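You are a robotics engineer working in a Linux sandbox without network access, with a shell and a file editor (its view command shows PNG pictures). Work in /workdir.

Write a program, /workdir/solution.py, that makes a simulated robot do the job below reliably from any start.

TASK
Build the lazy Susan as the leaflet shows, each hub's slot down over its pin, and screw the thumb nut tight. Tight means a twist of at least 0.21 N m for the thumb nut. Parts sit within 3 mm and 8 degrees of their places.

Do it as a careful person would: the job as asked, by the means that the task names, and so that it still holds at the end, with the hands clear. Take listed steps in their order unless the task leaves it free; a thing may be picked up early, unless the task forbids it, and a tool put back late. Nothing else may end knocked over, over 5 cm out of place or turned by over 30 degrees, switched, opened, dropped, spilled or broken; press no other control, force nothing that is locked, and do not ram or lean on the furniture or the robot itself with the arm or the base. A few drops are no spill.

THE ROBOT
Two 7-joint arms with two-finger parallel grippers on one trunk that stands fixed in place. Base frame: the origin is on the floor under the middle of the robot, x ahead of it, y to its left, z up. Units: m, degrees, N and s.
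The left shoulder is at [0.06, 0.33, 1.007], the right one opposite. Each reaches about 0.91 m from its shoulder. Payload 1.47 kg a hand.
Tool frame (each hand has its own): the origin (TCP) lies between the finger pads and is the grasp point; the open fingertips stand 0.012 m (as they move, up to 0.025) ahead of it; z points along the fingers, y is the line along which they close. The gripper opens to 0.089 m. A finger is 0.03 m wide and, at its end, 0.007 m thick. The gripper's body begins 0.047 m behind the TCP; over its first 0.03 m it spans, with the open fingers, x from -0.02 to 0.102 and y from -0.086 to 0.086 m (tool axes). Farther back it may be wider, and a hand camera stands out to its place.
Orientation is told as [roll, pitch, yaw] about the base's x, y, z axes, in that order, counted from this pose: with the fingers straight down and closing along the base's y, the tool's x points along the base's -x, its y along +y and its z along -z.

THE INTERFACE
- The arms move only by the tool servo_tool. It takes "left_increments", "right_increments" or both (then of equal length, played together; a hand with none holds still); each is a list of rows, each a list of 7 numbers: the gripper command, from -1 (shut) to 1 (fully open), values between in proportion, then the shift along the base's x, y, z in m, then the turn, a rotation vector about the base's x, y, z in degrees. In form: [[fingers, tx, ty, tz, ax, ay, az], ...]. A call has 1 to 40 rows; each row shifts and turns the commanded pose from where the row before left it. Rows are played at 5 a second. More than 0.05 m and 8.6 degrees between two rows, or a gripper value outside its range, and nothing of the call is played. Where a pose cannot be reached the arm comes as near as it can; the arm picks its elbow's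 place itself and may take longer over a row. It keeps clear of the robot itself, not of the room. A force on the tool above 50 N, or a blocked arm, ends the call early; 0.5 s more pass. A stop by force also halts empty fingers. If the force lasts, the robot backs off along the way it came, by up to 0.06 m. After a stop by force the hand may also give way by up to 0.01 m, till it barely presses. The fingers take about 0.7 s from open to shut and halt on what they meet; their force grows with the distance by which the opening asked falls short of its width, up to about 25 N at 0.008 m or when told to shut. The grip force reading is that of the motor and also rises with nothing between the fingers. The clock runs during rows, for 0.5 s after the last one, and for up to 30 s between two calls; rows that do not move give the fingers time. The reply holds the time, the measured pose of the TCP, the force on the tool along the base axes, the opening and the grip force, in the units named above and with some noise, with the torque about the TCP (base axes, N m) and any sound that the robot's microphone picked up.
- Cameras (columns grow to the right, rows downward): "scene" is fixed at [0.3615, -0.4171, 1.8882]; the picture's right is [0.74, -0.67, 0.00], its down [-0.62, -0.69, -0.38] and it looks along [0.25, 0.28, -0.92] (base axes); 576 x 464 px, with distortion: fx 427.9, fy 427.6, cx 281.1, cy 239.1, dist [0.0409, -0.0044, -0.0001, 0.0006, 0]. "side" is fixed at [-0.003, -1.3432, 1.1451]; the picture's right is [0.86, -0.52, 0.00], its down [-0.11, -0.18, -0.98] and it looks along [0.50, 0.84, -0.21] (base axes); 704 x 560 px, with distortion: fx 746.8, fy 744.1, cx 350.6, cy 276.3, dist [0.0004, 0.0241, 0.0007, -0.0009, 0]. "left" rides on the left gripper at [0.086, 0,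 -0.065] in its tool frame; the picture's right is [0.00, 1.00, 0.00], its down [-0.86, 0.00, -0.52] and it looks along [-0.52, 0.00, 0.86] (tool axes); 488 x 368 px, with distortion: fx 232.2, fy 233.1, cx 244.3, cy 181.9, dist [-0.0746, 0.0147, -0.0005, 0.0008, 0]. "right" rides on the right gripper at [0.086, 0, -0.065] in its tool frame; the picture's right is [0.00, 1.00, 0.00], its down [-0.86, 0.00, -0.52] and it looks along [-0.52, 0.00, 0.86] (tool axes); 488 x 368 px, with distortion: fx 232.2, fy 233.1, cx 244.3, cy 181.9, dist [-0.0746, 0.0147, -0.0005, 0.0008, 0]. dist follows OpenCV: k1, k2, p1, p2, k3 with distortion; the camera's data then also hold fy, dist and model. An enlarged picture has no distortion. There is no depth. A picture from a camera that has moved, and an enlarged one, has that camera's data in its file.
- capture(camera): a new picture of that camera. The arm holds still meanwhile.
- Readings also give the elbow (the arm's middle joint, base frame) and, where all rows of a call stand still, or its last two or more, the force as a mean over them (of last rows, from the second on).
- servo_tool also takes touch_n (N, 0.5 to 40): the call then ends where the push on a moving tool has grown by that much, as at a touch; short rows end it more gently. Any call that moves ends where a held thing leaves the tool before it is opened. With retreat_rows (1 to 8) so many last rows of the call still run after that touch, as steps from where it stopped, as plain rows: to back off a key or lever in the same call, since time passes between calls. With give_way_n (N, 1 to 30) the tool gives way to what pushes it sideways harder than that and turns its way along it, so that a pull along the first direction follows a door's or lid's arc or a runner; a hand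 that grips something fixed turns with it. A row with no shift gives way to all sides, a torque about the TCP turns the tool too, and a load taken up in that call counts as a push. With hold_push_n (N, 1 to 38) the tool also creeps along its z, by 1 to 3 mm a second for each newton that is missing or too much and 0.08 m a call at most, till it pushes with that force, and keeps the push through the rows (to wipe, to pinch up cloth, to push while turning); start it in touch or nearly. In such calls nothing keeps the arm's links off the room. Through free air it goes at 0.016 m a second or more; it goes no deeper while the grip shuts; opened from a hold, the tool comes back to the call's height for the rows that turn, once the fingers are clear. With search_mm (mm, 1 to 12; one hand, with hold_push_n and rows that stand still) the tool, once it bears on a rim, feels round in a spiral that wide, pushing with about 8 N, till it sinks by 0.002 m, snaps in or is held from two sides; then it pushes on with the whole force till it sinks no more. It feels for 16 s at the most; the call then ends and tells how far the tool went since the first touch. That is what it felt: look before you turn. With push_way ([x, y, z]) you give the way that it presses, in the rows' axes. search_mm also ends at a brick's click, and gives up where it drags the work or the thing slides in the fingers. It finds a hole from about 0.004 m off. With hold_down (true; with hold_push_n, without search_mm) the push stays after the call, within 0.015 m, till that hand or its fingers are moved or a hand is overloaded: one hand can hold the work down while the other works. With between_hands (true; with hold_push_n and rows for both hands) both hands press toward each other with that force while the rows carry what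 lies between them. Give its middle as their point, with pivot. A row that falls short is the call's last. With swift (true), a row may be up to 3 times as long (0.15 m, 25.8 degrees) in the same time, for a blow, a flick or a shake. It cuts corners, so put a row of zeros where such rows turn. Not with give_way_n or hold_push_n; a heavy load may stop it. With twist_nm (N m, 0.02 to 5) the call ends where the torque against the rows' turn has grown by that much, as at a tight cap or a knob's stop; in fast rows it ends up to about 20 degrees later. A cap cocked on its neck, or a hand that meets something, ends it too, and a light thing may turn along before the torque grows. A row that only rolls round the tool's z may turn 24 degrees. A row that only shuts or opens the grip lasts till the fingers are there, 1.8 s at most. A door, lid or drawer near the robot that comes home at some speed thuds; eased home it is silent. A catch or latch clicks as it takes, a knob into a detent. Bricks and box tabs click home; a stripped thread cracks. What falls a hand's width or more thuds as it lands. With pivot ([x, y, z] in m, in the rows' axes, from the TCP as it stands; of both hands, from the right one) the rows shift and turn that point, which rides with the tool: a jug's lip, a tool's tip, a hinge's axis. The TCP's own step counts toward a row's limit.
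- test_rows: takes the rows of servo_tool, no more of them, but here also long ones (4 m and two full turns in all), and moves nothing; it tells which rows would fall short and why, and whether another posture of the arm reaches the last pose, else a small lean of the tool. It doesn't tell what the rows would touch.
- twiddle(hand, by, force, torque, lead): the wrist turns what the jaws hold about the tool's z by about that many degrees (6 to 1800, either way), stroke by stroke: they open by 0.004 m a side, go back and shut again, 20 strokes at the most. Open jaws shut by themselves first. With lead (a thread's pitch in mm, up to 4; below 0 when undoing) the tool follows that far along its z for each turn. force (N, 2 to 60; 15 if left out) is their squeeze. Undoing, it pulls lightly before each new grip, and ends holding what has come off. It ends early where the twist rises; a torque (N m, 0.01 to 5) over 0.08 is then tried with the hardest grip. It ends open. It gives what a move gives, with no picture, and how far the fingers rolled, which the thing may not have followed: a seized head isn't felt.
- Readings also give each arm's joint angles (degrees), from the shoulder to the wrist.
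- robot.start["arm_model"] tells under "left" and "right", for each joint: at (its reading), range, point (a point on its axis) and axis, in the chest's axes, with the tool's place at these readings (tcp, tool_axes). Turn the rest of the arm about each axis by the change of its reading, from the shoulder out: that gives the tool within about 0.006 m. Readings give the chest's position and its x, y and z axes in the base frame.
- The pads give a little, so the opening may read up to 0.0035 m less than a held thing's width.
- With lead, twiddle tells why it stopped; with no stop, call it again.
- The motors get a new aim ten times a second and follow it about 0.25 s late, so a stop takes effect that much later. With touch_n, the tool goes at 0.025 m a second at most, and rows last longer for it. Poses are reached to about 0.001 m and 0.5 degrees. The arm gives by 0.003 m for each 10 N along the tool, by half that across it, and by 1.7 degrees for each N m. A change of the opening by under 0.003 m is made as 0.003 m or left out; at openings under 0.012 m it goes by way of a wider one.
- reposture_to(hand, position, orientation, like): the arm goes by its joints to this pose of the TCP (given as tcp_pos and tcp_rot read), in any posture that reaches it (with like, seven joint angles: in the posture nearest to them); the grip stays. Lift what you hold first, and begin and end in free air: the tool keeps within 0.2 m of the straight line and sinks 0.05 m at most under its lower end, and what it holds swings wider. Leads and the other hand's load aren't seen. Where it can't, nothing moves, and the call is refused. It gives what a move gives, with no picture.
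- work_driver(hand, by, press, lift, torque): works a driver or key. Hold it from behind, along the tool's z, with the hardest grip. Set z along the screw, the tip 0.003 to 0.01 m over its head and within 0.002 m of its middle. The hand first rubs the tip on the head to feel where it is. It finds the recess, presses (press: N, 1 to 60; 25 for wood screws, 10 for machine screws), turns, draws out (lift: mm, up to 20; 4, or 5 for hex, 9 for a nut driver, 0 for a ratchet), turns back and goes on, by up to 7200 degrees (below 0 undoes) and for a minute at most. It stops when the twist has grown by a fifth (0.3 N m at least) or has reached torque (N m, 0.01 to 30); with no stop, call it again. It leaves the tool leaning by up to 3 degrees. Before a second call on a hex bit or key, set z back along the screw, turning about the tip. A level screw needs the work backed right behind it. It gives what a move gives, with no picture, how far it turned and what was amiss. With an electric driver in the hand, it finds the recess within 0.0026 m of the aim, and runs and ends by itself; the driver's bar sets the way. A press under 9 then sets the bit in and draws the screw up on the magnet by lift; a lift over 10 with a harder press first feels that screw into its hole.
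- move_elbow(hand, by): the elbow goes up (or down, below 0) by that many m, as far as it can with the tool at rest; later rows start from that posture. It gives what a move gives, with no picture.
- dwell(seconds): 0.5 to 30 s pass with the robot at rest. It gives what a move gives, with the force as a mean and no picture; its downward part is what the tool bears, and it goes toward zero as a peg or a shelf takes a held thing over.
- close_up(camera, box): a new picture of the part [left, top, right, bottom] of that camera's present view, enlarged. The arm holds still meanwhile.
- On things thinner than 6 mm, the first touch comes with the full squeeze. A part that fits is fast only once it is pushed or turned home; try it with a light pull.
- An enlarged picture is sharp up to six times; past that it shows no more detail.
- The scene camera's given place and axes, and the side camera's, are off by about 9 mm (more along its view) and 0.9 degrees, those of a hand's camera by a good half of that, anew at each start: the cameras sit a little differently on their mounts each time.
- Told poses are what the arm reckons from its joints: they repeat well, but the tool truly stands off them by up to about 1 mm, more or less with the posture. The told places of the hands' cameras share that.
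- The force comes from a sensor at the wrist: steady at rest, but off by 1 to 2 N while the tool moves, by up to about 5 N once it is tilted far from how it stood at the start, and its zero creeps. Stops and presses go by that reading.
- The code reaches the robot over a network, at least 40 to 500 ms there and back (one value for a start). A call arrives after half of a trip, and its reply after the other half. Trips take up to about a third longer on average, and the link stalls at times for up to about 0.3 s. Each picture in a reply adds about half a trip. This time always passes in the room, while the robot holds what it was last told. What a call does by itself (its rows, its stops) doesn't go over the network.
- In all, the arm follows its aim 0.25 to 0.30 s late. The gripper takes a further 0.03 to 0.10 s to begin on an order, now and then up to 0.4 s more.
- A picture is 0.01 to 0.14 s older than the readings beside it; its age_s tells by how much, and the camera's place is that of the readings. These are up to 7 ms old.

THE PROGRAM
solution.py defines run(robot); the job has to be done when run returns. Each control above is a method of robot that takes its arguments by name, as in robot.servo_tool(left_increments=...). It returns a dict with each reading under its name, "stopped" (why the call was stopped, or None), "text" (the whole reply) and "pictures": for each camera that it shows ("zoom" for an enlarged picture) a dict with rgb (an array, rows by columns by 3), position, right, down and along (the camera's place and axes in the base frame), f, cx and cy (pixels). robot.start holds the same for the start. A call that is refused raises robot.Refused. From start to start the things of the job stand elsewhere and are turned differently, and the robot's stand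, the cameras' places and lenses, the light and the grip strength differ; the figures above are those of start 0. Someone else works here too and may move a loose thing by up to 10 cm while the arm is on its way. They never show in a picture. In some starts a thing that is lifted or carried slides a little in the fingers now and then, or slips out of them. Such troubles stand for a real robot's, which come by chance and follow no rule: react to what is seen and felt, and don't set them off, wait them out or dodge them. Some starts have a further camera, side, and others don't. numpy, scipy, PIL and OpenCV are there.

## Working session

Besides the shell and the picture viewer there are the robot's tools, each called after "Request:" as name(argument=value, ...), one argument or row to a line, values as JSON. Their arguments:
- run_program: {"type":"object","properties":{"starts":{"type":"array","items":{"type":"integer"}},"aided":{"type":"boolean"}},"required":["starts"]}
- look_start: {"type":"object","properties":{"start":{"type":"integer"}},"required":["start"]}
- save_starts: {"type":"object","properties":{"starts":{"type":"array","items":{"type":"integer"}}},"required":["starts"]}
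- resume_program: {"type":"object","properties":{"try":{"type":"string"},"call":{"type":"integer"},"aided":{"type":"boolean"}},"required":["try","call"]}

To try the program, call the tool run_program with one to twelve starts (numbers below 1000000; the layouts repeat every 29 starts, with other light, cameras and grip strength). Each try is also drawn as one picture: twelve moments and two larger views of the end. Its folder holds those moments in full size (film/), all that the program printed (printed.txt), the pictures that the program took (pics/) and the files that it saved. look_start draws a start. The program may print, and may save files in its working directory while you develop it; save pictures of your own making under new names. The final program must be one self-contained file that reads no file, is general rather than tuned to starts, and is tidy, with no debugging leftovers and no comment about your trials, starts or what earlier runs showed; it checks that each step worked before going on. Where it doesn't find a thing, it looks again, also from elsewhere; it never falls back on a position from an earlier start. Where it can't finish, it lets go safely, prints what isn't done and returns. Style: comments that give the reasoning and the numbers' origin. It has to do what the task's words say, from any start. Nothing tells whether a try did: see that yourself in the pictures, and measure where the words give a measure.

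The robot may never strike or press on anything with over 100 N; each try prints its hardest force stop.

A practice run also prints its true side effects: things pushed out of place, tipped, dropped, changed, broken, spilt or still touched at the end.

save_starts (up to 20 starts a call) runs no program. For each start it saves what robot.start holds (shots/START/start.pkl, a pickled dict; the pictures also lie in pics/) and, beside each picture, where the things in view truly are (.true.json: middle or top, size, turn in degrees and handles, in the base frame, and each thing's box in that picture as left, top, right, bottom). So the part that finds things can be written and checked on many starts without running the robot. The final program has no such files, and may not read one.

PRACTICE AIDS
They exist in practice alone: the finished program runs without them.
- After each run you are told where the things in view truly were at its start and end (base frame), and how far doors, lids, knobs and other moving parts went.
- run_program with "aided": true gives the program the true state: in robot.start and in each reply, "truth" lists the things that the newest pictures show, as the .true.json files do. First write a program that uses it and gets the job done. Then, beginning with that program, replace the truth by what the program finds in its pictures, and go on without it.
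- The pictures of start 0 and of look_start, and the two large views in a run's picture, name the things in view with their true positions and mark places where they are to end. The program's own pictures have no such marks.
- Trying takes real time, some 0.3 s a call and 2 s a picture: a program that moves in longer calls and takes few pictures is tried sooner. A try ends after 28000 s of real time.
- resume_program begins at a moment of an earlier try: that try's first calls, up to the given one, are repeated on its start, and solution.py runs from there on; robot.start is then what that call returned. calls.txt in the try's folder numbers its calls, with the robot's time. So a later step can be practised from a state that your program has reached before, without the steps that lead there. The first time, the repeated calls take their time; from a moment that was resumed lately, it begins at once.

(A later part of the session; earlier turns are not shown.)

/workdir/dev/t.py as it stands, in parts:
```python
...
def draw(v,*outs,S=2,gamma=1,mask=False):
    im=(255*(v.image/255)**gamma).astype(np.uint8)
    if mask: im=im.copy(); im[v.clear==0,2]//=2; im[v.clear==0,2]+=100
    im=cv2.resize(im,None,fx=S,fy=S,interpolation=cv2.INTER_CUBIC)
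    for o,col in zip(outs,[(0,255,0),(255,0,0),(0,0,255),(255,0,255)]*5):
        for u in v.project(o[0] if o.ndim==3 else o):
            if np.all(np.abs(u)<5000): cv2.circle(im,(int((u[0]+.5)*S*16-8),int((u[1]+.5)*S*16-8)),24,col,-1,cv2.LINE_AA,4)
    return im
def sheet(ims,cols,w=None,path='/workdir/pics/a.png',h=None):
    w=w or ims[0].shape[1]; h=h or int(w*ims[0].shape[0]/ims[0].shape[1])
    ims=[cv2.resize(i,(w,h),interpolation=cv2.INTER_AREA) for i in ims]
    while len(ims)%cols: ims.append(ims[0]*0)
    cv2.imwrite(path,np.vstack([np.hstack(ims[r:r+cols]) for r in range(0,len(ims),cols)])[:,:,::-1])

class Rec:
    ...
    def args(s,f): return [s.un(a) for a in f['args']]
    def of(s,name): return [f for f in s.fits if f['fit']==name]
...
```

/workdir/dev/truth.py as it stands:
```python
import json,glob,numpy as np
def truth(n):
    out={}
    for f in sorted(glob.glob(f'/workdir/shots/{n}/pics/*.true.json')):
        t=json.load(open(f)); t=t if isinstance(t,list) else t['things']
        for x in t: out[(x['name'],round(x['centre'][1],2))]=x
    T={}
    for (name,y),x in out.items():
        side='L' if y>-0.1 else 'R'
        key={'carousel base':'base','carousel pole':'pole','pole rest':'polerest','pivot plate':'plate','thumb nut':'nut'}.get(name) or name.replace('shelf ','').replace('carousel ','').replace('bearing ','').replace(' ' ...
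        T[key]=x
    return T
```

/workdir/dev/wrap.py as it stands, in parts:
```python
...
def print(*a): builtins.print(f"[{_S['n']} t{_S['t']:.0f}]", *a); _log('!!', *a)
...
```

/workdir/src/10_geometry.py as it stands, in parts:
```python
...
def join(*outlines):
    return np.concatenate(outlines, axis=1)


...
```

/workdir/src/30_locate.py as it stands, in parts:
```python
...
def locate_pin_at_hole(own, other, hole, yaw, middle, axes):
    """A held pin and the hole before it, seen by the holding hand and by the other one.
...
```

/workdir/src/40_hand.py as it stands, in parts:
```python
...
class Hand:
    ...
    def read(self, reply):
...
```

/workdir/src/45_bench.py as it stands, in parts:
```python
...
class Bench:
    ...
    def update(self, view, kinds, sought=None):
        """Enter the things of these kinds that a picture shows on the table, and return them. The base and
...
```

```bash
cd /workdir; cat src/30_locate.py; cat dev/t.py; cat dev/v2.py
```

```text
# ---------------------------------------------------------------- locating things

def finger_outline(view):
    """The edges of both fingers that stand against the background; their tips are bevelled by 1.6 mm."""
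    tip, w = fingertip(view.opening) - 0.0016, view.opening / 2 + 0.0001
    parts = []
    for s in (1, -1):
        inner, outer = s * w, s * (w + 0.0068)
        parts += [segment([-0.0142, inner, tip - 0.034], [-0.0142, inner, tip - 0.005], 20),
                  segment([-0.011, inner, tip], [0.010, inner, tip], 14),
                  segment([0.0164, outer, tip - 0.016], [0.0164, outer, tip - 0.005], 10),
                  segment([0.0164, inner + s * 0.003, tip - 0.0013], [0.0164, outer - s * 0.001, tip - 0.0013], 6)]
    return placed(join(*parts), view.tcp, view.tool_axes)


def base_outline(socket, yaw):
    board = rectangle(BASE_HALF, BASE_HALF, BASE_TOP - SOCKET_TOP, 12)
    return placed(join(board, rectangle(*SLOT_HALF, 0, 8), arc(SOCKET_R, 0, 32)), socket, yawed(yaw))


def calibrate_on_fingers(views):
    """The camera's mount, from the fingers in its pictures. That ties its place to the tool, but
    tells little about its turn. The given place may be 12 mm off."""
    def model(mount, view):
        view.set_mount(mount)
        return [finger_outline(view)]

    for view in views:
        view.clear[3:-3, 3:-3] = 1
    starts = [np.r_[depth * CAMERA_AXES[2], np.zeros(4)] for depth in np.arange(-0.012, 0.013, 0.003)]
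    mount, (share,) = locate(views, model, starts, [0.005] * 3 + [0.002] * 3 + [0.0005], 0.015)
    return mount, share


def locate_base(view, socket, yaw):
    """Seen from afar by an unchecked camera, the base may be 3 cm off. Slid that far, its outline
    fits only roughly, so a second pass follows."""
    def model(x, _):
        return [base_outline(at_height(x, SOCKET_TOP), np.degrees(x[2]))]

    x = np.r_[socket[:2], np.radians(yaw)]
    for reach, step in ((0.045, 0.003), (0.015, 0.0015)):
        starts = [x + np.radians(more) * UP for more in range(-12, 13, 3)]
        x, (share,) = locate([view], model, starts, [0.02, 0.02, 0.05], reach, step)
    return at_height(x, SOCKET_TOP), np.degrees(x[2]), share


def calibrate_on_base(views, socket, yaw):
    """The camera's mount and the socket's place and yaw, from pictures of it from several sides."""
    def model(x, view):
        view.set_mount(x[:7])
        return [finger_outline(view), base_outline(x[7:10], np.degrees(x[10]))]

    mount, _ = calibrate_on_fingers(views)
    for view in views:
        view.set_mount(mount)
    socket, yaw, _ = max((locate_base(view, socket, yaw) for view in views), key=lambda fit: fit[2])
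    x, shares = locate(views, model, [np.r_[mount, socket, np.radians(yaw)]],
                       [0.005] * 3 + [0.015] * 3 + [0.002, 0.01, 0.01, 0.0006, 0.05], 0.015, 0.0015)
    return x[:7], x[7:10], np.degrees(x[10]), shares.min()


def top_face(kind, foot):
    part = ROUND[kind]
    return placed(join(arc(part.radius, part.height - 0.0003, 48), arc(part.bore, part.height - part.bevel, 32)), foot)


def locate_lying(view, kind, foot):
    """A round part that stands level. It stands at foot's height unless another one fits clearly better,
    as when it has come down on something's edge."""
    def fit(z):
        top = view.behind(foot + ROUND[kind].height * UP, z + ROUND[kind].height)
        x, (share,) = locate([view], lambda x, v: [top_face(kind, at_height(x, z))], [top[:2]], [0.01, 0.01], 0.012)
        return at_height(x, z), share

    best = fit(foot[2])
    if best[1] < 0.8:
        other = max((fit(z) for z in foot[2] + np.arange(-0.012, 0.015, 0.003) if z > TABLE - 0.001), key=lambda f: f[1])
        best = other if other[1] > best[1] + 0.15 else best
    return best


def held_outlines(kind, foot, axes, eye):
    """The top's edge with the bore's near edge, and the bore's lower edge across from it. The bore's
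    far edge at the top is left out: it is faint, and easily mistaken for the lower one."""
    part = ROUND[kind]
    eye = axes.T @ (eye - foot)
    near = np.arctan2(eye[1], eye[0])
    top = join(arc(part.radius, part.height - 0.0003, 48), arc(part.bore, part.height - part.bevel, 16, near, 1.2))
    return [placed(outline, foot, axes) for outline in (top, arc(part.bore, part.bevel, 20, near + np.pi, 0.9))]


def locate_held(view, kind, foot, axes):
    """A round part between the pads. They fix it along the tool's y, but it may have slid or tipped in
    their plane. The camera looks almost along the bore, so only the bore's lower edge tells a tilt,
    and things seen through the bore can mimic that edge: a tilt is believed only where no such edge
    fits the part as it was taken, and another fits well."""
    middle = ROUND[kind].height * axes[:, 2]

    def pose(x):
        turn = rotation(x[3] * view.tool_axes[:, 1])
        return foot + view.tool_axes @ x[:3] + middle - turn @ middle, turn @ axes

    def fit(model, starts, tipping, reach):
        return locate([view], lambda x, v: model(*pose(x), v.eye), starts, [0.002, 0.0005, 0.002, tipping], reach, 0.0004)

    level, (share,) = fit(lambda *at: held_outlines(kind, *at)[:1], [np.zeros(4)], 1e-4, 0.012)
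    x, shares = fit(partial(held_outlines, kind), [level], 0.03, 0.0004)
    if shares[1] < 0.6:
        x, shares = fit(partial(held_outlines, kind), [[*level[:3], np.radians(tip)] for tip in range(-20, 21, 2)], 0.02, 0.0004)
    # A tilt is seen only to 1.5 degrees, and the bores' play takes up that much.
    return *pose(x if shares[1] >= 0.6 and abs(np.degrees(x[3])) > 2.5 else level), max(share, shares[0])


def locate_notch(view, foot):
    """Which way the slot under a standing hub runs: where its wall is darkest just over the table."""
    eye = view.eye - foot
    turns = azimuth(eye) + np.arange(-76, 76.1, 0.5)
    wall = np.array([[foot + ROUND["hub"].radius * heading(a) + z * UP for z in (0.002, 0.003, 0.004, 0.009, 0.011)] for a in turns])
    grey = view.colours(view.project(wall)).mean(2)
    darker = np.clip(1 - grey[:, :3].mean(1) / grey[:, 3:].mean(1), 0, 0.5)
    width = round(np.degrees(NOTCH_WIDTH / ROUND["hub"].radius) / 0.5)
    window = np.r_[-np.ones(8) / 16, np.ones(width) / width, -np.ones(8) / 16]
    score = np.convolve(darker, window, "valid")
    return wrap(turns[score.argmax() + len(window) // 2], 180), score.max()


def shows_notch_on_top(view, foot):
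    """Whether a hub lies upside down. The other round parts are alike both ways."""
    hub = ROUND["hub"]
    sides = join(*[segment(*[[x * r, y * NOTCH_WIDTH / 2, hub.height] for r in (hub.bore + 0.001, hub.radius - 0.002)], 10)
                   for x, y in product((1, -1), repeat=2)])
    return any(view.search(placed(sides, foot, yawed(yaw)), 0.0005, 0.0004)[1] > 0.4 for yaw in range(0, 180, 2))


def pin_axes(yaw, rise):
    """Axes with z along a pin, from its tail to its tip (radians)."""
    return rotation(yaw * UP) @ rotation([0, np.pi / 2 - rise, 0])


def pin_shaft(middle, axes, eye, back, front):
    return placed(flanks(axes.T @ (eye - middle), PIN_R, back, front, 14), middle, axes)


def pin_end(middle, axes, eye, end):
    """The pin's tail (end = -1) or tip (1), which is bevelled by 0.9 mm."""
    eye, z = axes.T @ (eye - middle), end * PIN_HALF
    faces_eye = (eye[2] - z) * end > 0
    rim = arc(PIN_R - 0.0009, z, 14, np.arctan2(eye[1], eye[0]) + np.pi * faces_eye, 1.2)
    return placed(join(flanks(eye, PIN_R, 0.76 * z, 0.95 * z, 7), rim), middle, axes)


def lying_pin_outline(x, view):
    pin = x[:3], pin_axes(*x[3:]), view.eye
    return [join(pin_end(*pin, -1), pin_shaft(*pin, -0.0235, 0.0235), pin_end(*pin, 1))]


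def locate_lying_pin(views, middle, yaw):
    """A pin that may lie at any height and lean on something, from two sides or more. The first picture
    tells the lines of sight to its ends, and the others how far along them the ends are.
    Returns its middle and axes, and the least share."""
    starts = [[*middle, np.radians(yaw + more), 0] for more in np.arange(-12, 13, 2)]
    x, _ = locate(views[:1], lying_pin_outline, starts, [0.01, 0.01, 0.01, 0.05, 0.001], 0.012, 0.0005)
    starts = []
    for lean in np.arange(-0.012, 0.013, 0.002):
        tail, tip = (views[0].behind(x[:3] + end * PIN_HALF * pin_axes(x[3], 0)[:, 2], x[2] + end * lean) for end in (-1, 1))
        starts.append([*(tail + tip) / 2, np.radians(azimuth(tip - tail)), np.arcsin(unit(tip - tail)[2])])
    x, shares = locate(views, lying_pin_outline, starts, [0.01, 0.01, 0.01, 0.05, 0.1], 0.01, 0.0005, drift=0.0002)
    # A slope is seen only to 4 degrees.
    return x[:3], pin_axes(x[3], x[4] * (abs(np.degrees(x[4])) > 4)), shares.min()


def relocate_pin(view, middle, axes):
    """The same from one picture, with the pin's height and slope known."""
    start = [*middle, np.radians(azimuth(axes[:, 2])), np.arcsin(axes[2, 2])]
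    x, (share,) = locate([view], lying_pin_outline, [start], [0.01, 0.01, 0.0003, 0.05, 0.001], 0.006, 0.0005)
    return x[:3], pin_axes(*x[3:]), share


def hole_outline(height, eye):
    """The mouth of a cross hole on the eye's side, in the pole's frame."""
    a = np.linspace(0, 2 * np.pi, 28, endpoint=False)
    y, z = HOLE_R * np.cos(a), HOLE_R * np.sin(a)
    x = np.sign(eye[0]) * np.sqrt(POLE_R ** 2 - y * y)
    directions = np.c_[y * z / x, -z, y]
    return np.array([np.c_[x, y, z + height], directions / np.linalg.norm(directions, axis=1)[:, None]])


def pole_at_hole(centre, yaw, eye):
    axes = rotation(yaw * UP)
    eye = axes.T @ (eye - centre)
    return placed(join(hole_outline(0, eye), flanks(eye, POLE_R, -0.012, 0.02, 14)), centre, axes)


def locate_pin_at_hole(own, other, hole, yaw, middle, axes):
    """A held pin and the hole before it, seen by the holding hand and by the other one.
    Returns the hole's middle and yaw, the pin's middle and axes, and the lesser share."""
    def pin(x):
        return middle + own.tool_axes @ x[4:7], rotation(own.tool_axes @ x[7:]) @ axes

    def model(x, v):
        held = join(pin_shaft(*pin(x), v.eye, -0.0065, 0.0235), pin_end(*pin(x), v.eye, 1))
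        return [pole_at_hole(x[:3], x[3], v.eye), held]

    other.hide_finger(own, np.sign((other.eye - own.tcp) @ own.tool_axes[:, 1]))
    starts = [np.r_[hole, np.radians(yaw), 0, 0, 0, 0, np.radians(tip), 0] for tip in (0, -5, 5, -10, 10, -16, 16)]
    x, shares = locate([own, other], model, starts, [0.003, 0.003, 0.001, 0.03, 0.004, 0.0004, 0.004, 0.004, 0.06, 0.004],
                       0.006, 0.0003, drift=0.0015)
    return x[:3], np.degrees(x[3]), *pin(x), shares.min()


def locate_pin_in_hole(views, hole, yaw, depth):
    """A pin that sticks in its hole by about depth. It hangs askew as far as its play lets it.
    Returns the hole's middle, the pin's middle and axes, and the least share."""
    def pin(x):
        mouth = x[:3] - POLE_R * heading(yaw) + (PIN_R - HOLE_R) * UP
        axes = pin_axes(x[4], x[5])
        return mouth + (x[3] - PIN_HALF) * axes[:, 2], axes

    def model(x, v):
        eye = yawed(-yaw) @ (v.eye - x[:3])
        pole = placed(join(flanks(eye, POLE_R, 0.004, 0.02, 12), hole_outline(0, eye)[:, 3:12]), x[:3], yawed(yaw))
        shaft = pin_shaft(*pin(x), v.eye, -0.019, PIN_HALF - x[3] - 0.0015)
        return [pole, pin_end(*pin(x), v.eye, -1), pin_end(*pin(x), v.eye, 1) if depth > PIN_THROUGH else shaft]

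    # The hole is 0.8 mm wider than the pin, and its mouth is chamfered.
    hanging = 0.0012 / depth if depth < PIN_HALF else 0
    starts = [[*hole, depth + more, np.radians(yaw + skew), hanging] for more in (0, -0.004, 0.004) for skew in (0, -4, 4)]
    x, shares = locate(views, model, starts, [0.001, 0.001, 0.0005, 0.004, 0.05, 0.05], 0.004, 0.0003, drift=0.0015)
    if depth <= PIN_THROUGH:
        shares[2] += 0.2    # a highlight on the brass may hide one of the shaft's two flanks
    return x[:3], *pin(x), shares.min()


def tang_outline(eye):
    """The tang's edges that show, and the shoulder's, in the pole's frame."""
    (b, a), (sx, sy) = TANG_HALF, np.sign(eye[:2])
    corners = [(sx, 1), (sx, -1), (-sx if abs(eye[1]) > 0.35 * abs(eye[0]) else sx, sy)]
    parts = [segment([i * b, j * a, 0.002 - TANG_LENGTH], [i * b, j * a, -0.004], 12) for i, j in corners]
    parts.append(segment([sx * b, -0.85 * a, -TANG_LENGTH], [sx * b, 0.85 * a, -TANG_LENGTH], 14))
    return join(*parts, arc(POLE_R, 0, 14, np.arctan2(eye[1], eye[0]), 1.3))


def lying_axes(yaw):
    """The pole's axes as it is laid out, with its stud towards yaw (radians) and its tang on edge."""
    return rotation(yaw * UP) @ np.array([[0, 0, 1], [-1, 0, 0], [0, -1, 0]])


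def lying_pole_outlines(shoulder, axes, eye):
    """The shaft, the tang's end and the stud's end."""
    eye = axes.T @ (eye - shoulder)
    near, top = np.arctan2(eye[1], eye[0]), POLE_LENGTH
    stud = join(flanks(eye, STUD_R, top + 0.003, top + STUD_LENGTH - 0.002, 10), flanks(eye, POLE_R, top - 0.02, top - 0.002, 6),
                arc(STUD_R - 0.0005, top + STUD_LENGTH, 6, near, 1.0), arc(POLE_R - 0.0008, top, 12, near, 1.3))
    tang = join(tang_outline(eye), flanks(eye, POLE_R, 0.002, 0.02, 6))
    return [placed(outline, shoulder, axes) for outline in (flanks(eye, POLE_R, 0.02, top - 0.02, 30), tang, stud)]


def locate_lying_pole(view, middle, yaw, reach):
    """The pole with its stud towards about yaw. Returns the shaft's middle, the yaw, and the scores
    of the shaft, the tang's end and the stud's end."""
    def model(x, v):
        axes = lying_axes(x[2])
        return lying_pole_outlines(at_height(x, middle[2]) - POLE_LENGTH / 2 * axes[:, 2], axes, v.eye)

    # The long shaft is found first. The ends, which are easily mistaken, are then only slid along it.
    starts = [[*middle[:2], np.radians(yaw + more)] for more in (0, -1, 1, -2, 2, -3, 3)]
    x, _ = locate([view], lambda x, v: model(x, v)[:1], starts, [0.01, 0.01, 0.03], reach, 0.001)
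    starts = [x + along * heading(np.degrees(x[2])) for along in np.arange(-3 * reach, 3 * reach, 0.001)]
    x, _ = locate([view], model, starts, [0.003, 0.003, 0.005], 0.001, 0.001)
    return at_height(x, middle[2]), np.degrees(x[2]), np.array([view.search(o, 0.0005, 0.0005)[1] for o in model(x, view)])


def locate_tang(views, shoulder, axes, socket, yaw):
    """The held pole's lower end and the socket under it, from two sides.
    Returns the shoulder's place and the pole's axes, the socket's place and yaw, and the lesser share."""
    def model(x, v):
        turned = rotation(x[3:6]) @ axes
        eye = turned.T @ (v.eye - x[:3])
        tang = tang_outline(axes.T @ (v.eye - shoulder))
        pole = join(tang, hole_outline(HOLE_HEIGHTS[0], eye), flanks(eye, POLE_R, 0.002, 0.04, 14))
        mouth = join(rectangle(*SLOT_HALF, 0, 8), arc(SOCKET_R, 0, 32))
        return [placed(pole, x[:3], turned), placed(mouth, x[6:9], rotation(x[9] * UP))]

    starts = [np.r_[shoulder, 0, 0, np.radians(turn), socket, np.radians(yaw)] for turn in (0, -5, 5, -10, 10)]
    spread = [0.005] * 3 + [0.02, 0.02, 0.1] + [0.003, 0.003, 0.001, 0.01]
    x, shares = locate(views, model, starts, spread, 0.015, 0.0004, drift=0.0007)
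    return x[:3], rotation(x[3:6]) @ axes, x[6:9], np.degrees(x[9]), shares.min()


def dots_outline(yaw):
    """The pivot plate's four dots, in its own frame."""
    return join(*[placed(arc(DOT_R, ROUND["plate"].height + 0.0004, 16), DOT_CIRCLE * heading(yaw + a)) for a in (0, 90, 180, 270)])


def stud_outline(eye):
    """The stud's tip; the origin is in the pole's top face."""
    return join(arc(STUD_R - 0.001, STUD_LENGTH, 20), arc(STUD_R, STUD_LENGTH - 0.0015, 8, np.arctan2(eye[1], eye[0]), 1.2))


def locate_pole_top(view, top, bare):
    """Once the plate covers the top face, its dots stand in for that: its white rim hardly shows against the tray."""
    def model(x, v):
        eye = v.eye - x[:3]
        near = np.arctan2(eye[1], eye[0])
        face = join(arc(POLE_R - 0.0016, 0, 24, near, 2.3), arc(POLE_R, -0.0015, 24, near, 2.3))
        return [placed(join(stud_outline(eye), face if bare else dots_outline(np.degrees(x[3]))), x[:3])]

    starts = [[*top, np.radians(yaw)] for yaw in ([0] if bare else range(0, 90, 3))]
    x, (share,) = locate([view], model, starts, [0.01, 0.01, 0.0004, 0.05], 0.015, 0.0005)
    return x[:3], share

import glob,pickle,sys,time
for f in sorted(glob.glob('/workdir/src/*.py')): exec(compile(open(f).read(),f,'exec'))
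np.set_printoptions(precision=4,suppress=True,linewidth=200)
sys.path.insert(0,'/workdir/dev')
from truth import truth
STARTS=(0,3,5,9,12,16,21,26)
def load(run): return pickle.load(open(f'/workdir/runs/{run}/log.pkl','rb'))
def view(p,m=None): return View(p,p['state'][p['cam']+'_opening'] if 'state' in p else p['opening'],np.zeros(7) if m is None else m)
def draw(v,*outs,S=2,gamma=1,mask=False):
    im=(255*(v.image/255)**gamma).astype(np.uint8)
    if mask: im=im.copy(); im[v.clear==0,2]//=2; im[v.clear==0,2]+=100
    im=cv2.resize(im,None,fx=S,fy=S,interpolation=cv2.INTER_CUBIC)
    for o,col in zip(outs,[(0,255,0),(255,0,0),(0,0,255),(255,0,255)]*5):
        for u in v.project(o[0] if o.ndim==3 else o):
            if np.all(np.abs(u)<5000): cv2.circle(im,(int((u[0]+.5)*S*16-8),int((u[1]+.5)*S*16-8)),24,col,-1,cv2.LINE_AA,4)
    return im
def sheet(ims,cols,w=None,path='/workdir/pics/a.png',h=None):
    w=w or ims[0].shape[1]; h=h or int(w*ims[0].shape[0]/ims[0].shape[1])
    ims=[cv2.resize(i,(w,h),interpolation=cv2.INTER_AREA) for i in ims]
    while len(ims)%cols: ims.append(ims[0]*0)
    cv2.imwrite(path,np.vstack([np.hstack(ims[r:r+cols]) for r in range(0,len(ims),cols)])[:,:,::-1])

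class Rec:
    def __init__(s,run):
        s.pics={}; s.fits=[]
        with open(f'/workdir/runs/{run}/rec.pkl','rb') as f:
            while True:
                try: x=pickle.load(f)
                except Exception: break
                if 'pic' in x: s.pics[x['pic']['n']]=x['pic']
                else: s.fits.append(x)
    def pic(s,n):
        p=dict(s.pics[n]); p['rgb']=cv2.imdecode(p['rgb'],1); return p
    def un(s,x):
        if isinstance(x,dict) and 'view' in x:
            v=View(s.pic(x['view']),x['opening'],x['mount']); v.n=x['view']; return v
        return [s.un(y) for y in x] if isinstance(x,list) else x
    def args(s,f): return [s.un(a) for a in f['args']]
    def of(s,name): return [f for f in s.fits if f['fit']==name]
def label(im,t):
    im=np.ascontiguousarray(im); cv2.putText(im,str(t),(4,int(im.shape[1]/28)),0,im.shape[1]/800,(255,255,0),max(1,im.shape[1]//480)); return im
from t import *
import t, glob
g=locate_pin_in_hole.__globals__
_loc=g['locate']; last={}
def spy(views,model,*a,**k):
    x,s=_loc(views,model,*a,**k); last.update(x=x,s=s,model=model); return x,s
g['locate']=spy
ims=[]
for run in sorted(r.split('/')[-1] for r in glob.glob('../runs/06[05]_start*')):
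    R=Rec(run); row=[]
    for f in R.of('locate_pin_in_hole'):
        a=R.args(f)
        if len(a[0])<2: continue
        locate_pin_in_hole(*a); row.append(str(last['s'].round(2)))
        if last['s'].min()<0.62:
            ims+=[draw(v,*last['model'](last['x'],v),S=2) for v in a[0]]
    print(run,*row)
sheet(ims[:6],2,w=620,h=470)
```

```bash
cd /workdir; awk '{ if ($1 ~ /^[0-9]+$/) n=$1; if (n>=88 && n<=150) print }' runs/070_start172/log.txt | cut -c1-260 | sed -E 's/  +/ /g'
```

```text
88 t174 serv r 10 [ 0.7003 -0.1943 0.8153] az45 F [0.1, 0.5, -0.7] M -0.03 o 0.0888 [-17 54 12 99 -75 -41 26] 
 ~ moved 1.9 in 2
 ~ locate_pin_at_hole V90 -> ([ 0.7787 -0.1097 0.8018] 6.794 [ 0.7288 -0.1167 0.801 ] R[-43.9 80.5 -33.5] 0.836)
92 t177 serv l 4 [ 0.7216 -0.099 0.8155] az-17 F [0.5, -0.1, 0.0] M -0.02 o 0.0059 [ 42 70 3 73 39 -41 28] 
93 t178 serv l 2 [ 0.7215 -0.0991 0.8155] az-17 F [0.5, -0.2, 0.0] M -0.02 o 0.0059 [ 42 70 3 73 39 -41 28] 
94 t180 serv l 3 [ 0.7224 -0.1013 0.8138] az-17 F [0.5, -0.2, 0.1] M -0.02 o 0.0059 [ 42 71 2 72 41 -40 27] 
95 t181 serv l 3 [ 0.7231 -0.0998 0.8153] az-17 F [0.5, -0.3, 0.1] M 0.01 o 0.0059 [ 42 70 3 73 40 -40 28] 
 ~ moved 1.9 in 2
 ~ locate_pin_at_hole V97 -> ([ 0.7787 -0.1097 0.8017] 7.032 [ 0.7419 -0.1148 0.8015] R[-43.6 80.9 -33.9] 0.857)
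99 t184 serv l 3 [ 0.7218 -0.0993 0.8153] az-17 F [0.8, -0.3, 0.0] M -0.03 o 0.0059 [ 42 70 2 73 41 -41 27] 
100 t186 serv l 3 [ 0.7223 -0.1011 0.8151] az-17 F [0.7, -0.1, 0.1] M -0.03 o 0.0059 [ 42 71 2 72 41 -40 27] 
101 t188 serv l 11 [ 0.7276 -0.1012 0.8152] az-17 F [0.0, -0.1, 0.2] M -0.02 o 0.0059 [ 42 71 2 70 42 -39 26] touch ['stopped in row 5 (left hand): the force on the tool changed by as much as was asked; the commanded pose now li']
102 t189 serv l 3 [ 0.7215 -0.1005 0.8144] az-17 F [0.6, 0.0, 0.0] M -0.04 o 0.0059 [ 42 71 2 72 41 -41 27] 
 ~ moved 2.2 in 2
 ~ locate_pin_at_hole V104 -> ([ 0.7788 -0.1097 0.8017] 7.140 [ 0.7406 -0.1155 0.8007] R[-43.9 80.8 -33.6] 0.873)
106 t193 serv l 3 [ 0.7221 -0.0993 0.8153] az-17 F [0.7, -0.2, 0.2] M -0.03 o 0.0059 [ 42 71 2 72 40 -42 28] 
107 t194 serv l 3 [ 0.7225 -0.1005 0.8147] az-17 F [0.7, 0.0, 0.0] M -0.05 o 0.0059 [ 42 71 2 72 41 -40 27] 
108 t196 serv l 11 [ 0.7287 -0.1002 0.8151] az-17 F [0.4, 0.2, 0.0] M -0.02 o 0.0059 [ 42 71 2 70 42 -39 26] touch ['stopped in row 6 (left hand): the force on the tool changed by as much as was asked; the commanded pose now li']
109 t198 serv l 3 [ 0.7215 -0.1008 0.8142] az-17 F [0.6, -0.2, -0.2] M -0.02 o 0.0059 [ 42 71 2 72 41 -41 27] 
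 ~ moved 1.8 in 2
 ~ locate_pin_at_hole V111 -> ([ 0.779 -0.1099 0.8016] 7.579 [ 0.7405 -0.1154 0.8005] R[-43.9 80.7 -33.6] 0.897)
113 t201 serv l 3 [ 0.7218 -0.0997 0.8152] az-17 F [0.6, 0.0, 0.1] M -0.05 o 0.0059 [ 42 70 3 73 40 -41 28] 
114 t202 serv l 3 [ 0.7233 -0.1016 0.8145] az-17 F [0.5, 0.0, 0.1] M -0.06 o 0.0059 [ 42 71 2 71 41 -40 27] 
115 t204 serv l 10 [ 0.728 -0.1002 0.8145] az-17 F [0.5, 0.2, 0.3] M -0.01 o 0.0059 [ 42 72 2 70 41 -40 27] touch ['stopped in row 5 (left hand): the force on the tool changed by as much as was asked; the commanded pose now li']
116 t206 serv l 3 [ 0.7221 -0.1019 0.8144] az-17 F [0.7, -0.2, 0.1] M -0.03 o 0.0059 [ 42 71 2 71 41 -41 27] 
 ~ moved 2.1 in 2
 ~ locate_pin_at_hole V118 -> ([ 0.7788 -0.1103 0.8015] 7.621 [ 0.7411 -0.1165 0.8006] R[-43.7 80. -33.4] 0.836)
120 t209 serv l 3 [ 0.7215 -0.0998 0.8155] az-17 F [0.5, -0.3, 0.0] M 0.0 o 0.0059 [ 42 70 3 73 40 -41 28] 
121 t210 serv l 2 [ 0.7216 -0.0998 0.8155] az-17 F [0.5, -0.2, 0.0] M -0.02 o 0.0059 [ 42 70 3 73 40 -41 28] 
122 t212 serv l 3 [ 0.7231 -0.1016 0.8146] az-17 F [0.7, -0.1, 0.3] M -0.03 o 0.0059 [ 42 71 2 72 40 -40 28] 
123 t214 serv l 10 [ 0.7292 -0.1009 0.815 ] az-17 F [0.4, -0.3, 0.0] M 0.01 o 0.0059 [ 42 71 2 70 40 -39 27] touch ['stopped in row 5 (left hand): the force on the tool changed by as much as was asked; the commanded pose now li']
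124 t215 serv l 3 [ 0.7218 -0.1018 0.8135] az-17 F [0.5, -0.3, 0.0] M -0.01 o 0.0059 [ 42 71 3 72 40 -40 28] 
 ~ moved 2.0 in 2
 ~ locate_pin_at_hole V126 -> ([ 0.7791 -0.1102 0.8016] 7.124 [ 0.7408 -0.1166 0.7998] R[-43.9 79.8 -33.3] 0.873)
128 t218 serv l 3 [ 0.7224 -0.0994 0.8156] az-18 F [0.6, -0.1, 0.1] M -0.02 o 0.0059 [ 41 69 3 74 39 -40 28] 
129 t220 serv l 2 [ 0.7223 -0.0994 0.8156] az-18 F [0.6, -0.1, 0.0] M -0.04 o 0.0059 [ 41 69 3 74 39 -40 28] 
130 t221 serv l 3 [ 0.7236 -0.101 0.8144] az-18 F [0.5, -0.1, 0.2] M -0.03 o 0.0059 [ 41 70 3 73 39 -40 28] 
131 t223 serv l 11 [ 0.73 -0.1001 0.8151] az-18 F [0.6, 0.2, 0.2] M 0.0 o 0.0059 [ 41 71 2 71 39 -39 28] touch ['stopped in row 6 (left hand): the force on the tool changed by as much as was asked; the commanded pose now li']
132 t224 serv l 3 [ 0.722 -0.1017 0.8138] az-18 F [0.8, -0.2, 0.2] M -0.04 o 0.0059 [ 41 70 3 73 39 -40 28] 
 ~ moved 2.2 in 2
 ~ locate_pin_at_hole V134 -> ([ 0.7792 -0.1102 0.8016] 7.426 [ 0.741 -0.1168 0.8002] R[-44.1 79.3 -33.1] 0.774)
136 t228 serv l 3 [ 0.7229 -0.099 0.8149] az-19 F [0.5, -0.3, 0.4] M 0.0 o 0.0059 [ 40 69 4 75 36 -40 30] 
137 t229 serv l 2 [ 0.7228 -0.099 0.8149] az-19 F [0.6, -0.4, 0.3] M 0.01 o 0.0059 [ 40 69 4 75 36 -40 30] 
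138 t230 serv l 3 [ 0.7243 -0.1008 0.8151] az-19 F [0.4, -0.2, 0.0] M -0.01 o 0.0059 [ 40 69 4 74 36 -39 30] 
139 t232 serv l 10 [ 0.7305 -0.1 0.8152] az-19 F [0.6, 0.1, -0.3] M -0.02 o 0.0059 [ 40 70 4 73 37 -38 29] touch ['stopped in row 5 (left hand): the force on the tool changed by as much as was asked; the commanded pose now li']
140 t234 serv l 3 [ 0.7228 -0.1008 0.8143] az-19 F [0.7, -0.1, 0.0] M -0.05 o 0.0059 [ 40 69 4 75 36 -40 30] 
 ~ moved 2.0 in 2
 ~ locate_pin_at_hole V142 -> ([ 0.7791 -0.1105 0.8016] 7.391 [ 0.7406 -0.1162 0.8005] R[-44.5 78.7 -32.9] 0.786)
144 t237 serv l 3 [ 0.7232 -0.099 0.8156] az-21 F [0.5, -0.1, 0.1] M -0.03 o 0.0059 [ 38 67 6 78 32 -38 31] 
145 t238 serv l 2 [ 0.7233 -0.099 0.8155] az-21 F [0.5, -0.1, 0.1] M -0.04 o 0.0059 [ 38 67 6 78 32 -38 31] 
146 t240 serv l 3 [ 0.7248 -0.1007 0.8146] az-21 F [0.6, -0.2, 0.1] M -0.03 o 0.0059 [ 38 68 5 76 33 -38 31] 
147 t242 serv l 10 [ 0.7303 -0.1004 0.8148] az-21 F [0.2, 0.0, 0.1] M 0.0 o 0.0059 [ 38 69 5 75 33 -37 31] touch ['stopped in row 5 (left hand): the force on the tool changed by as much as was asked; the commanded pose now li']
148 t243 serv l 3 [ 0.7227 -0.1012 0.8147] az-21 F [0.7, -0.2, 0.0] M -0.03 o 0.0059 [ 38 68 6 77 33 -39 31] 
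!! fit the lower pin: the pin does not enter its hole
149 t246 serv r 10 [ 0.5492 -0.4411 0.8906] az-12 F [0.4, 0.4, -0.4] M -0.07 o 0.0888 [-11 15 -2 157 -1 -52 1] 
150 t249 serv l 9 [0.6945 0.0572 0.8078] az7 F [0.4, 0.0, 0.4] M -0.03 o 0.0059 [ 67 63 -35 93 84 -21 -24] 
```

```bash
cd /workdir/dev; cat > v3.py <<'EOF'
from t import *
g=locate_pin_at_hole.__globals__
_loc=g['locate']; last={}
def spy(views,model,*a,**k):
    x,s=_loc(views,model,*a,**k); last.update(x=x,s=s,model=model); return x,s
g['locate']=spy
R=Rec('070_start172'); ims=[]
for f in R.of('locate_pin_at_hole')[1:4]:
    a=R.args(f); o=locate_pin_at_hole(*a); print(last['s'],last['x'])
    ims+=[draw(v,*last['model'](last['x'],v),S=2) for v in a[:2]]
sheet(ims[:4],2,w=760,h=570)
EOF
python3 v3.py; ls ../runs/070_start172; cat ../runs/070_start172/*.txt | grep -i -m5 truly
```

```text
[0.8571 0.9286] [ 0.7787 -0.1097  0.8017  0.1227 -0.     -0.0003  0.0001  0.0003 -0.0018 -0.0002]
[0.8727 0.8929] [ 0.7788 -0.1097  0.8017  0.1246  0.0001  0.0001 -0.0001 -0.0002 -0.0027  0.0001]
[0.9091 0.8966] [ 0.779  -0.1099  0.8016  0.1323  0.      0.      0.      0.      0.0015 -0.    ]
calls.txt
film
film.png
log.txt
pics
printed.txt
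rec.pkl
solution.py
```

View /workdir/pics/a.png

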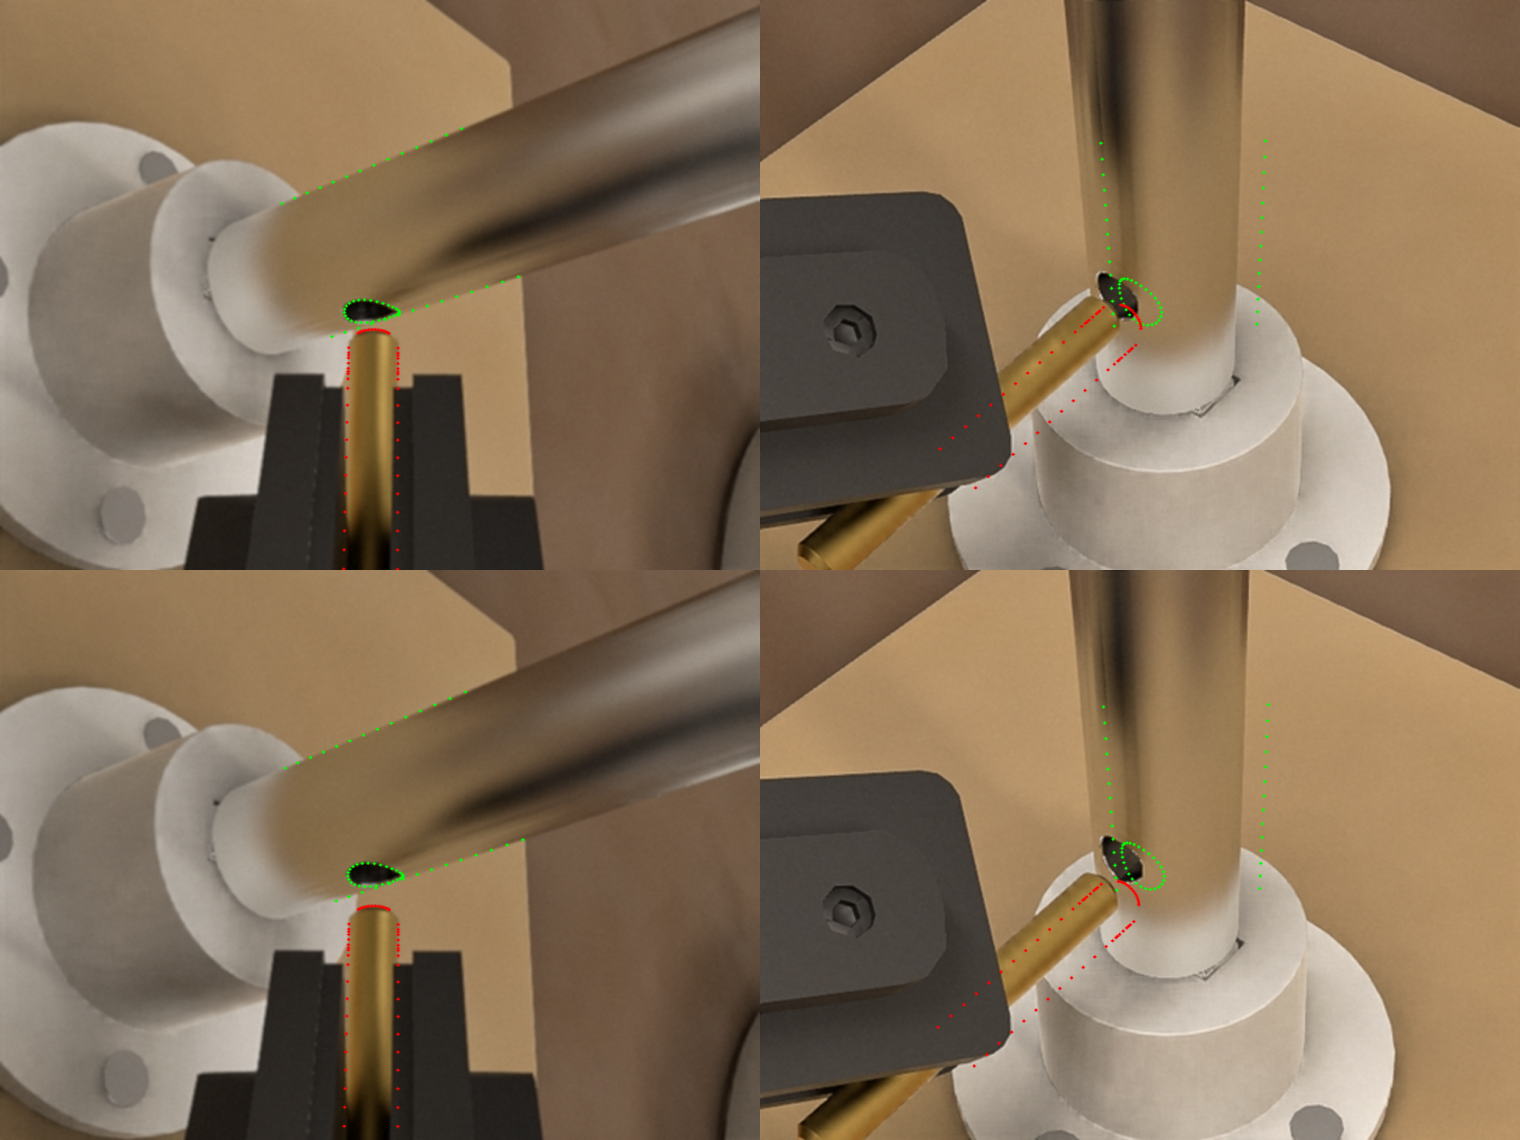

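```bash
cd /workdir; cat > dev/s1.py <<'EOF'
import glob,re
for run in sorted(glob.glob('/workdir/runs/0[67][05]_start*')):
    try: L=open(run+'/log.txt').read().split('\n')
    except: continue
    out=[];cur=None
    for i,l in enumerate(L):
        if l.startswith('==') or l.startswith('!!'):
            if cur: out.append(cur)
            cur=None
        if 'locate_pin_at_hole' in l:
            side=[x for x in L[i+1:i+3] if ' serv ' in x]
            s=side[0].split()[3] if side else '?'
            cur=[s,1] if cur is None else [cur[0],cur[1]+1]
    print(run.split('/')[-1],' '.join(f'{s}{n}' for s,n in out))
EOF
python3 dev/s1.py; sed -n 97,108p runs/070_start172/calls.txt | cut -c1-300; cat dev/wrap.py | head -70
```

```text
060_start120 l2 r2
060_start121 l2 r2
060_start122 r3 l2
060_start123 r2 r2
060_start124 l2 r2
060_start125 r2 l2
060_start126 l2 r2
060_start127 r2 r2
060_start128 l2 r2
060_start129 l2 r2
065_start130 l2 r2
065_start131 r2 l2
065_start132 l2 r2
065_start133 l2 r3
065_start134 l2 r2
065_start135 r2 r2
065_start136 r2 l2
065_start137 r2 l2
065_start138 l2 r2
065_start139 r5 l2
065_start140 l2 r2
065_start141 l2 r3
070_start166 r3 l2
070_start167 l2 r2
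070_start168 l2
070_start169 l2 r2
070_start170 l2 r4
070_start171 l2 r2
070_start172 l8 l8 l8 l8 l4 r7 r8
070_start173 r2 l2
070_start174 r2 l2
070_start175 r2 l2
070_start176 r2 l2
070_start177 l2 r3
97 182.1 s close_up
98 182.6 s close_up
99 184.5 s servo_tool
100 185.9 s servo_tool
101 187.8 s servo_tool
102 189.3 s servo_tool
103 189.7 s close_up
104 190.2 s close_up
105 190.7 s close_up
106 192.6 s servo_tool
107 194.1 s servo_tool
108 196.1 s servo_tool


# ================= development wrapper (not part of the final program)
import builtins, pickle, traceback, time as _time, warnings
warnings.simplefilter('ignore')
np.set_printoptions(precision=4, suppress=True, linewidth=220)
_LOG = open('log.txt', 'w'); _REC = open('rec.pkl', 'wb'); _S = dict(n=0, t=0, T={})
def _log(*a): builtins.print(*a, file=_LOG, flush=True)
def print(*a): builtins.print(f"[{_S['n']} t{_S['t']:.0f}]", *a); _log('!!', *a)
def _rec(x): pickle.dump(x, _REC); _REC.flush()
def _short(x):
    if isinstance(x, View): return f'V{x.n}'
    if isinstance(x, np.ndarray): return 'R' + str(turn_of(x).round(1)) if x.shape == (3, 3) else str(x)
    if isinstance(x, (float, np.floating)): return f'{x:.3f}'
    if isinstance(x, (list, tuple)): return '(' + ' '.join(_short(y) for y in x) + ')'
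    return str(x)
def _pack(x):
    if isinstance(x, View): return dict(view=x.n, opening=x.opening, mount=x.mount0)
    return [_pack(y) for y in x] if isinstance(x, list) else x
_vinit = View.__init__
def _vi(self, picture, opening, mount):
    _vinit(self, picture, opening, mount); self.n = picture.get('n'); self.mount0 = mount
View.__init__ = _vi
def _wrap(name):
    f = globals()[name]
    def g(*a, **k):
        packed = [_pack(x) for x in a]; r = f(*a, **k)
        _rec(dict(fit=name, args=packed, kw=k, out=r, T=dict(_S['T']), n=_S['n']))
        _log('  ~', name, _short(a[0]), a[1] if isinstance(a[1], str) else '', '->', _short(r)); return r
    globals()[name] = g
for _n in [n for n in list(globals()) if n.startswith(('locate_', 'calibrate_on_base'))]: _wrap(_n)
_upd = Bench.update
def _u(self, view, *a, **k):
    r = _upd(self, view, *a, **k); _log('  ~ map', view.n, ' '.join(f'{t.kind}({t.place[0]:.3f},{t.place[1]:.3f};{t.score:.2f})' for t in r)); return r
Bench.update = _u
class _Robot:
    def __init__(s, r): s.r = r; s.start = r.start; s.Refused = r.Refused; s.note(r.start)
    def note(s, r):
        for t in r.get('truth', []):
            for k in [k for k, o in _S['T'].items() if o['name'] == t['name'] and (t['name'] in ('carousel base', 'carousel pole', 'pole rest', 'pivot plate', 'thumb nut') or np.linalg.norm(np.subtract(o['centre'], t['centre'])) < 0.004)]: del _S['T'][k]
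            _S['T'][(t['name'], _S['n'], tuple(t['centre']))] = t
    def __getattr__(s, name):
        def call(**k):
            try: r = getattr(s.r, name)(**k)
            except s.Refused as e: _log('REFUSED', name, e); raise
            _S['n'] += 1; _S['t'] = r.get('time', _S['t']); s.note(r)
            for cam, p in r.get('pictures', {}).items():
                p['n'] = _S['n']; q = dict(p); q['rgb'] = cv2.imencode('.png', p['rgb'])[1]; q['cam'] = k.get('camera'); q['truth'] = r.get('truth'); _rec(dict(pic=q))
                if r.get('truth') and cam == 'zoom':
                    c = np.array(p['position']); d = np.array(p['along'])
                    near = sorted([t for t in r['truth'] if 'rest' not in t['name']], key=lambda t: np.linalg.norm(t['centre'] - c - 0.12 * d))[:2]
                    _log(_S['n'], 'zoom', k['camera'][0], ' '.join(f"{t['name'].split()[-1]}{t['centre']}y{t['yaw']:.0f}t{t['tilt']}" for t in near))
            h = k.get('hand') or ('left' if 'left_increments' in k else 'right')
            if h + '_tcp_pos' in r and name not in ('capture', 'close_up'):
                R = Rotation.from_euler('xyz', r[h + '_tcp_rot'], degrees=True).as_matrix() @ FINGERS_DOWN
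                ex = [l[:110] for l in r['text'].split('\n') if l and not l.startswith(('left_', 'right_', 'time', 'chest')) and 'stops so far' not in l and 'joints allow' not in l]
                _log(_S['n'], f"t{r['time']:.0f}", name[:4], h[0], len(k.get(h + '_increments', [])), np.array(r[h + '_tcp_pos']), f'az{azimuth(R[:, 2]):.0f}', 'F', r[h + '_ft_force'], 'M', r[h + '_moment'][2], 'o', r[h + '_opening'],
                     np.round(r[h + '_joint angles']).astype(int), 'touch' if 'touch_n' in k else '', ex or '')
            return r
        return call
_att = Job.attempt
def _a(self, name, step):
    if STOP and STOP in name: raise Unfinished('dev stop')
    _log('==', name); _att(self, name, step)
Job.attempt = _a
_run = run
def run(robot):
    try: _run(_Robot(robot))
    except Exception: builtins.print(traceback.format_exc()[-900:]); _log(traceback.format_exc())
    builtins.print(f"calls {_S['n']} time {_S['t']:.0f} cpu {_time.process_time():.0f}")
```

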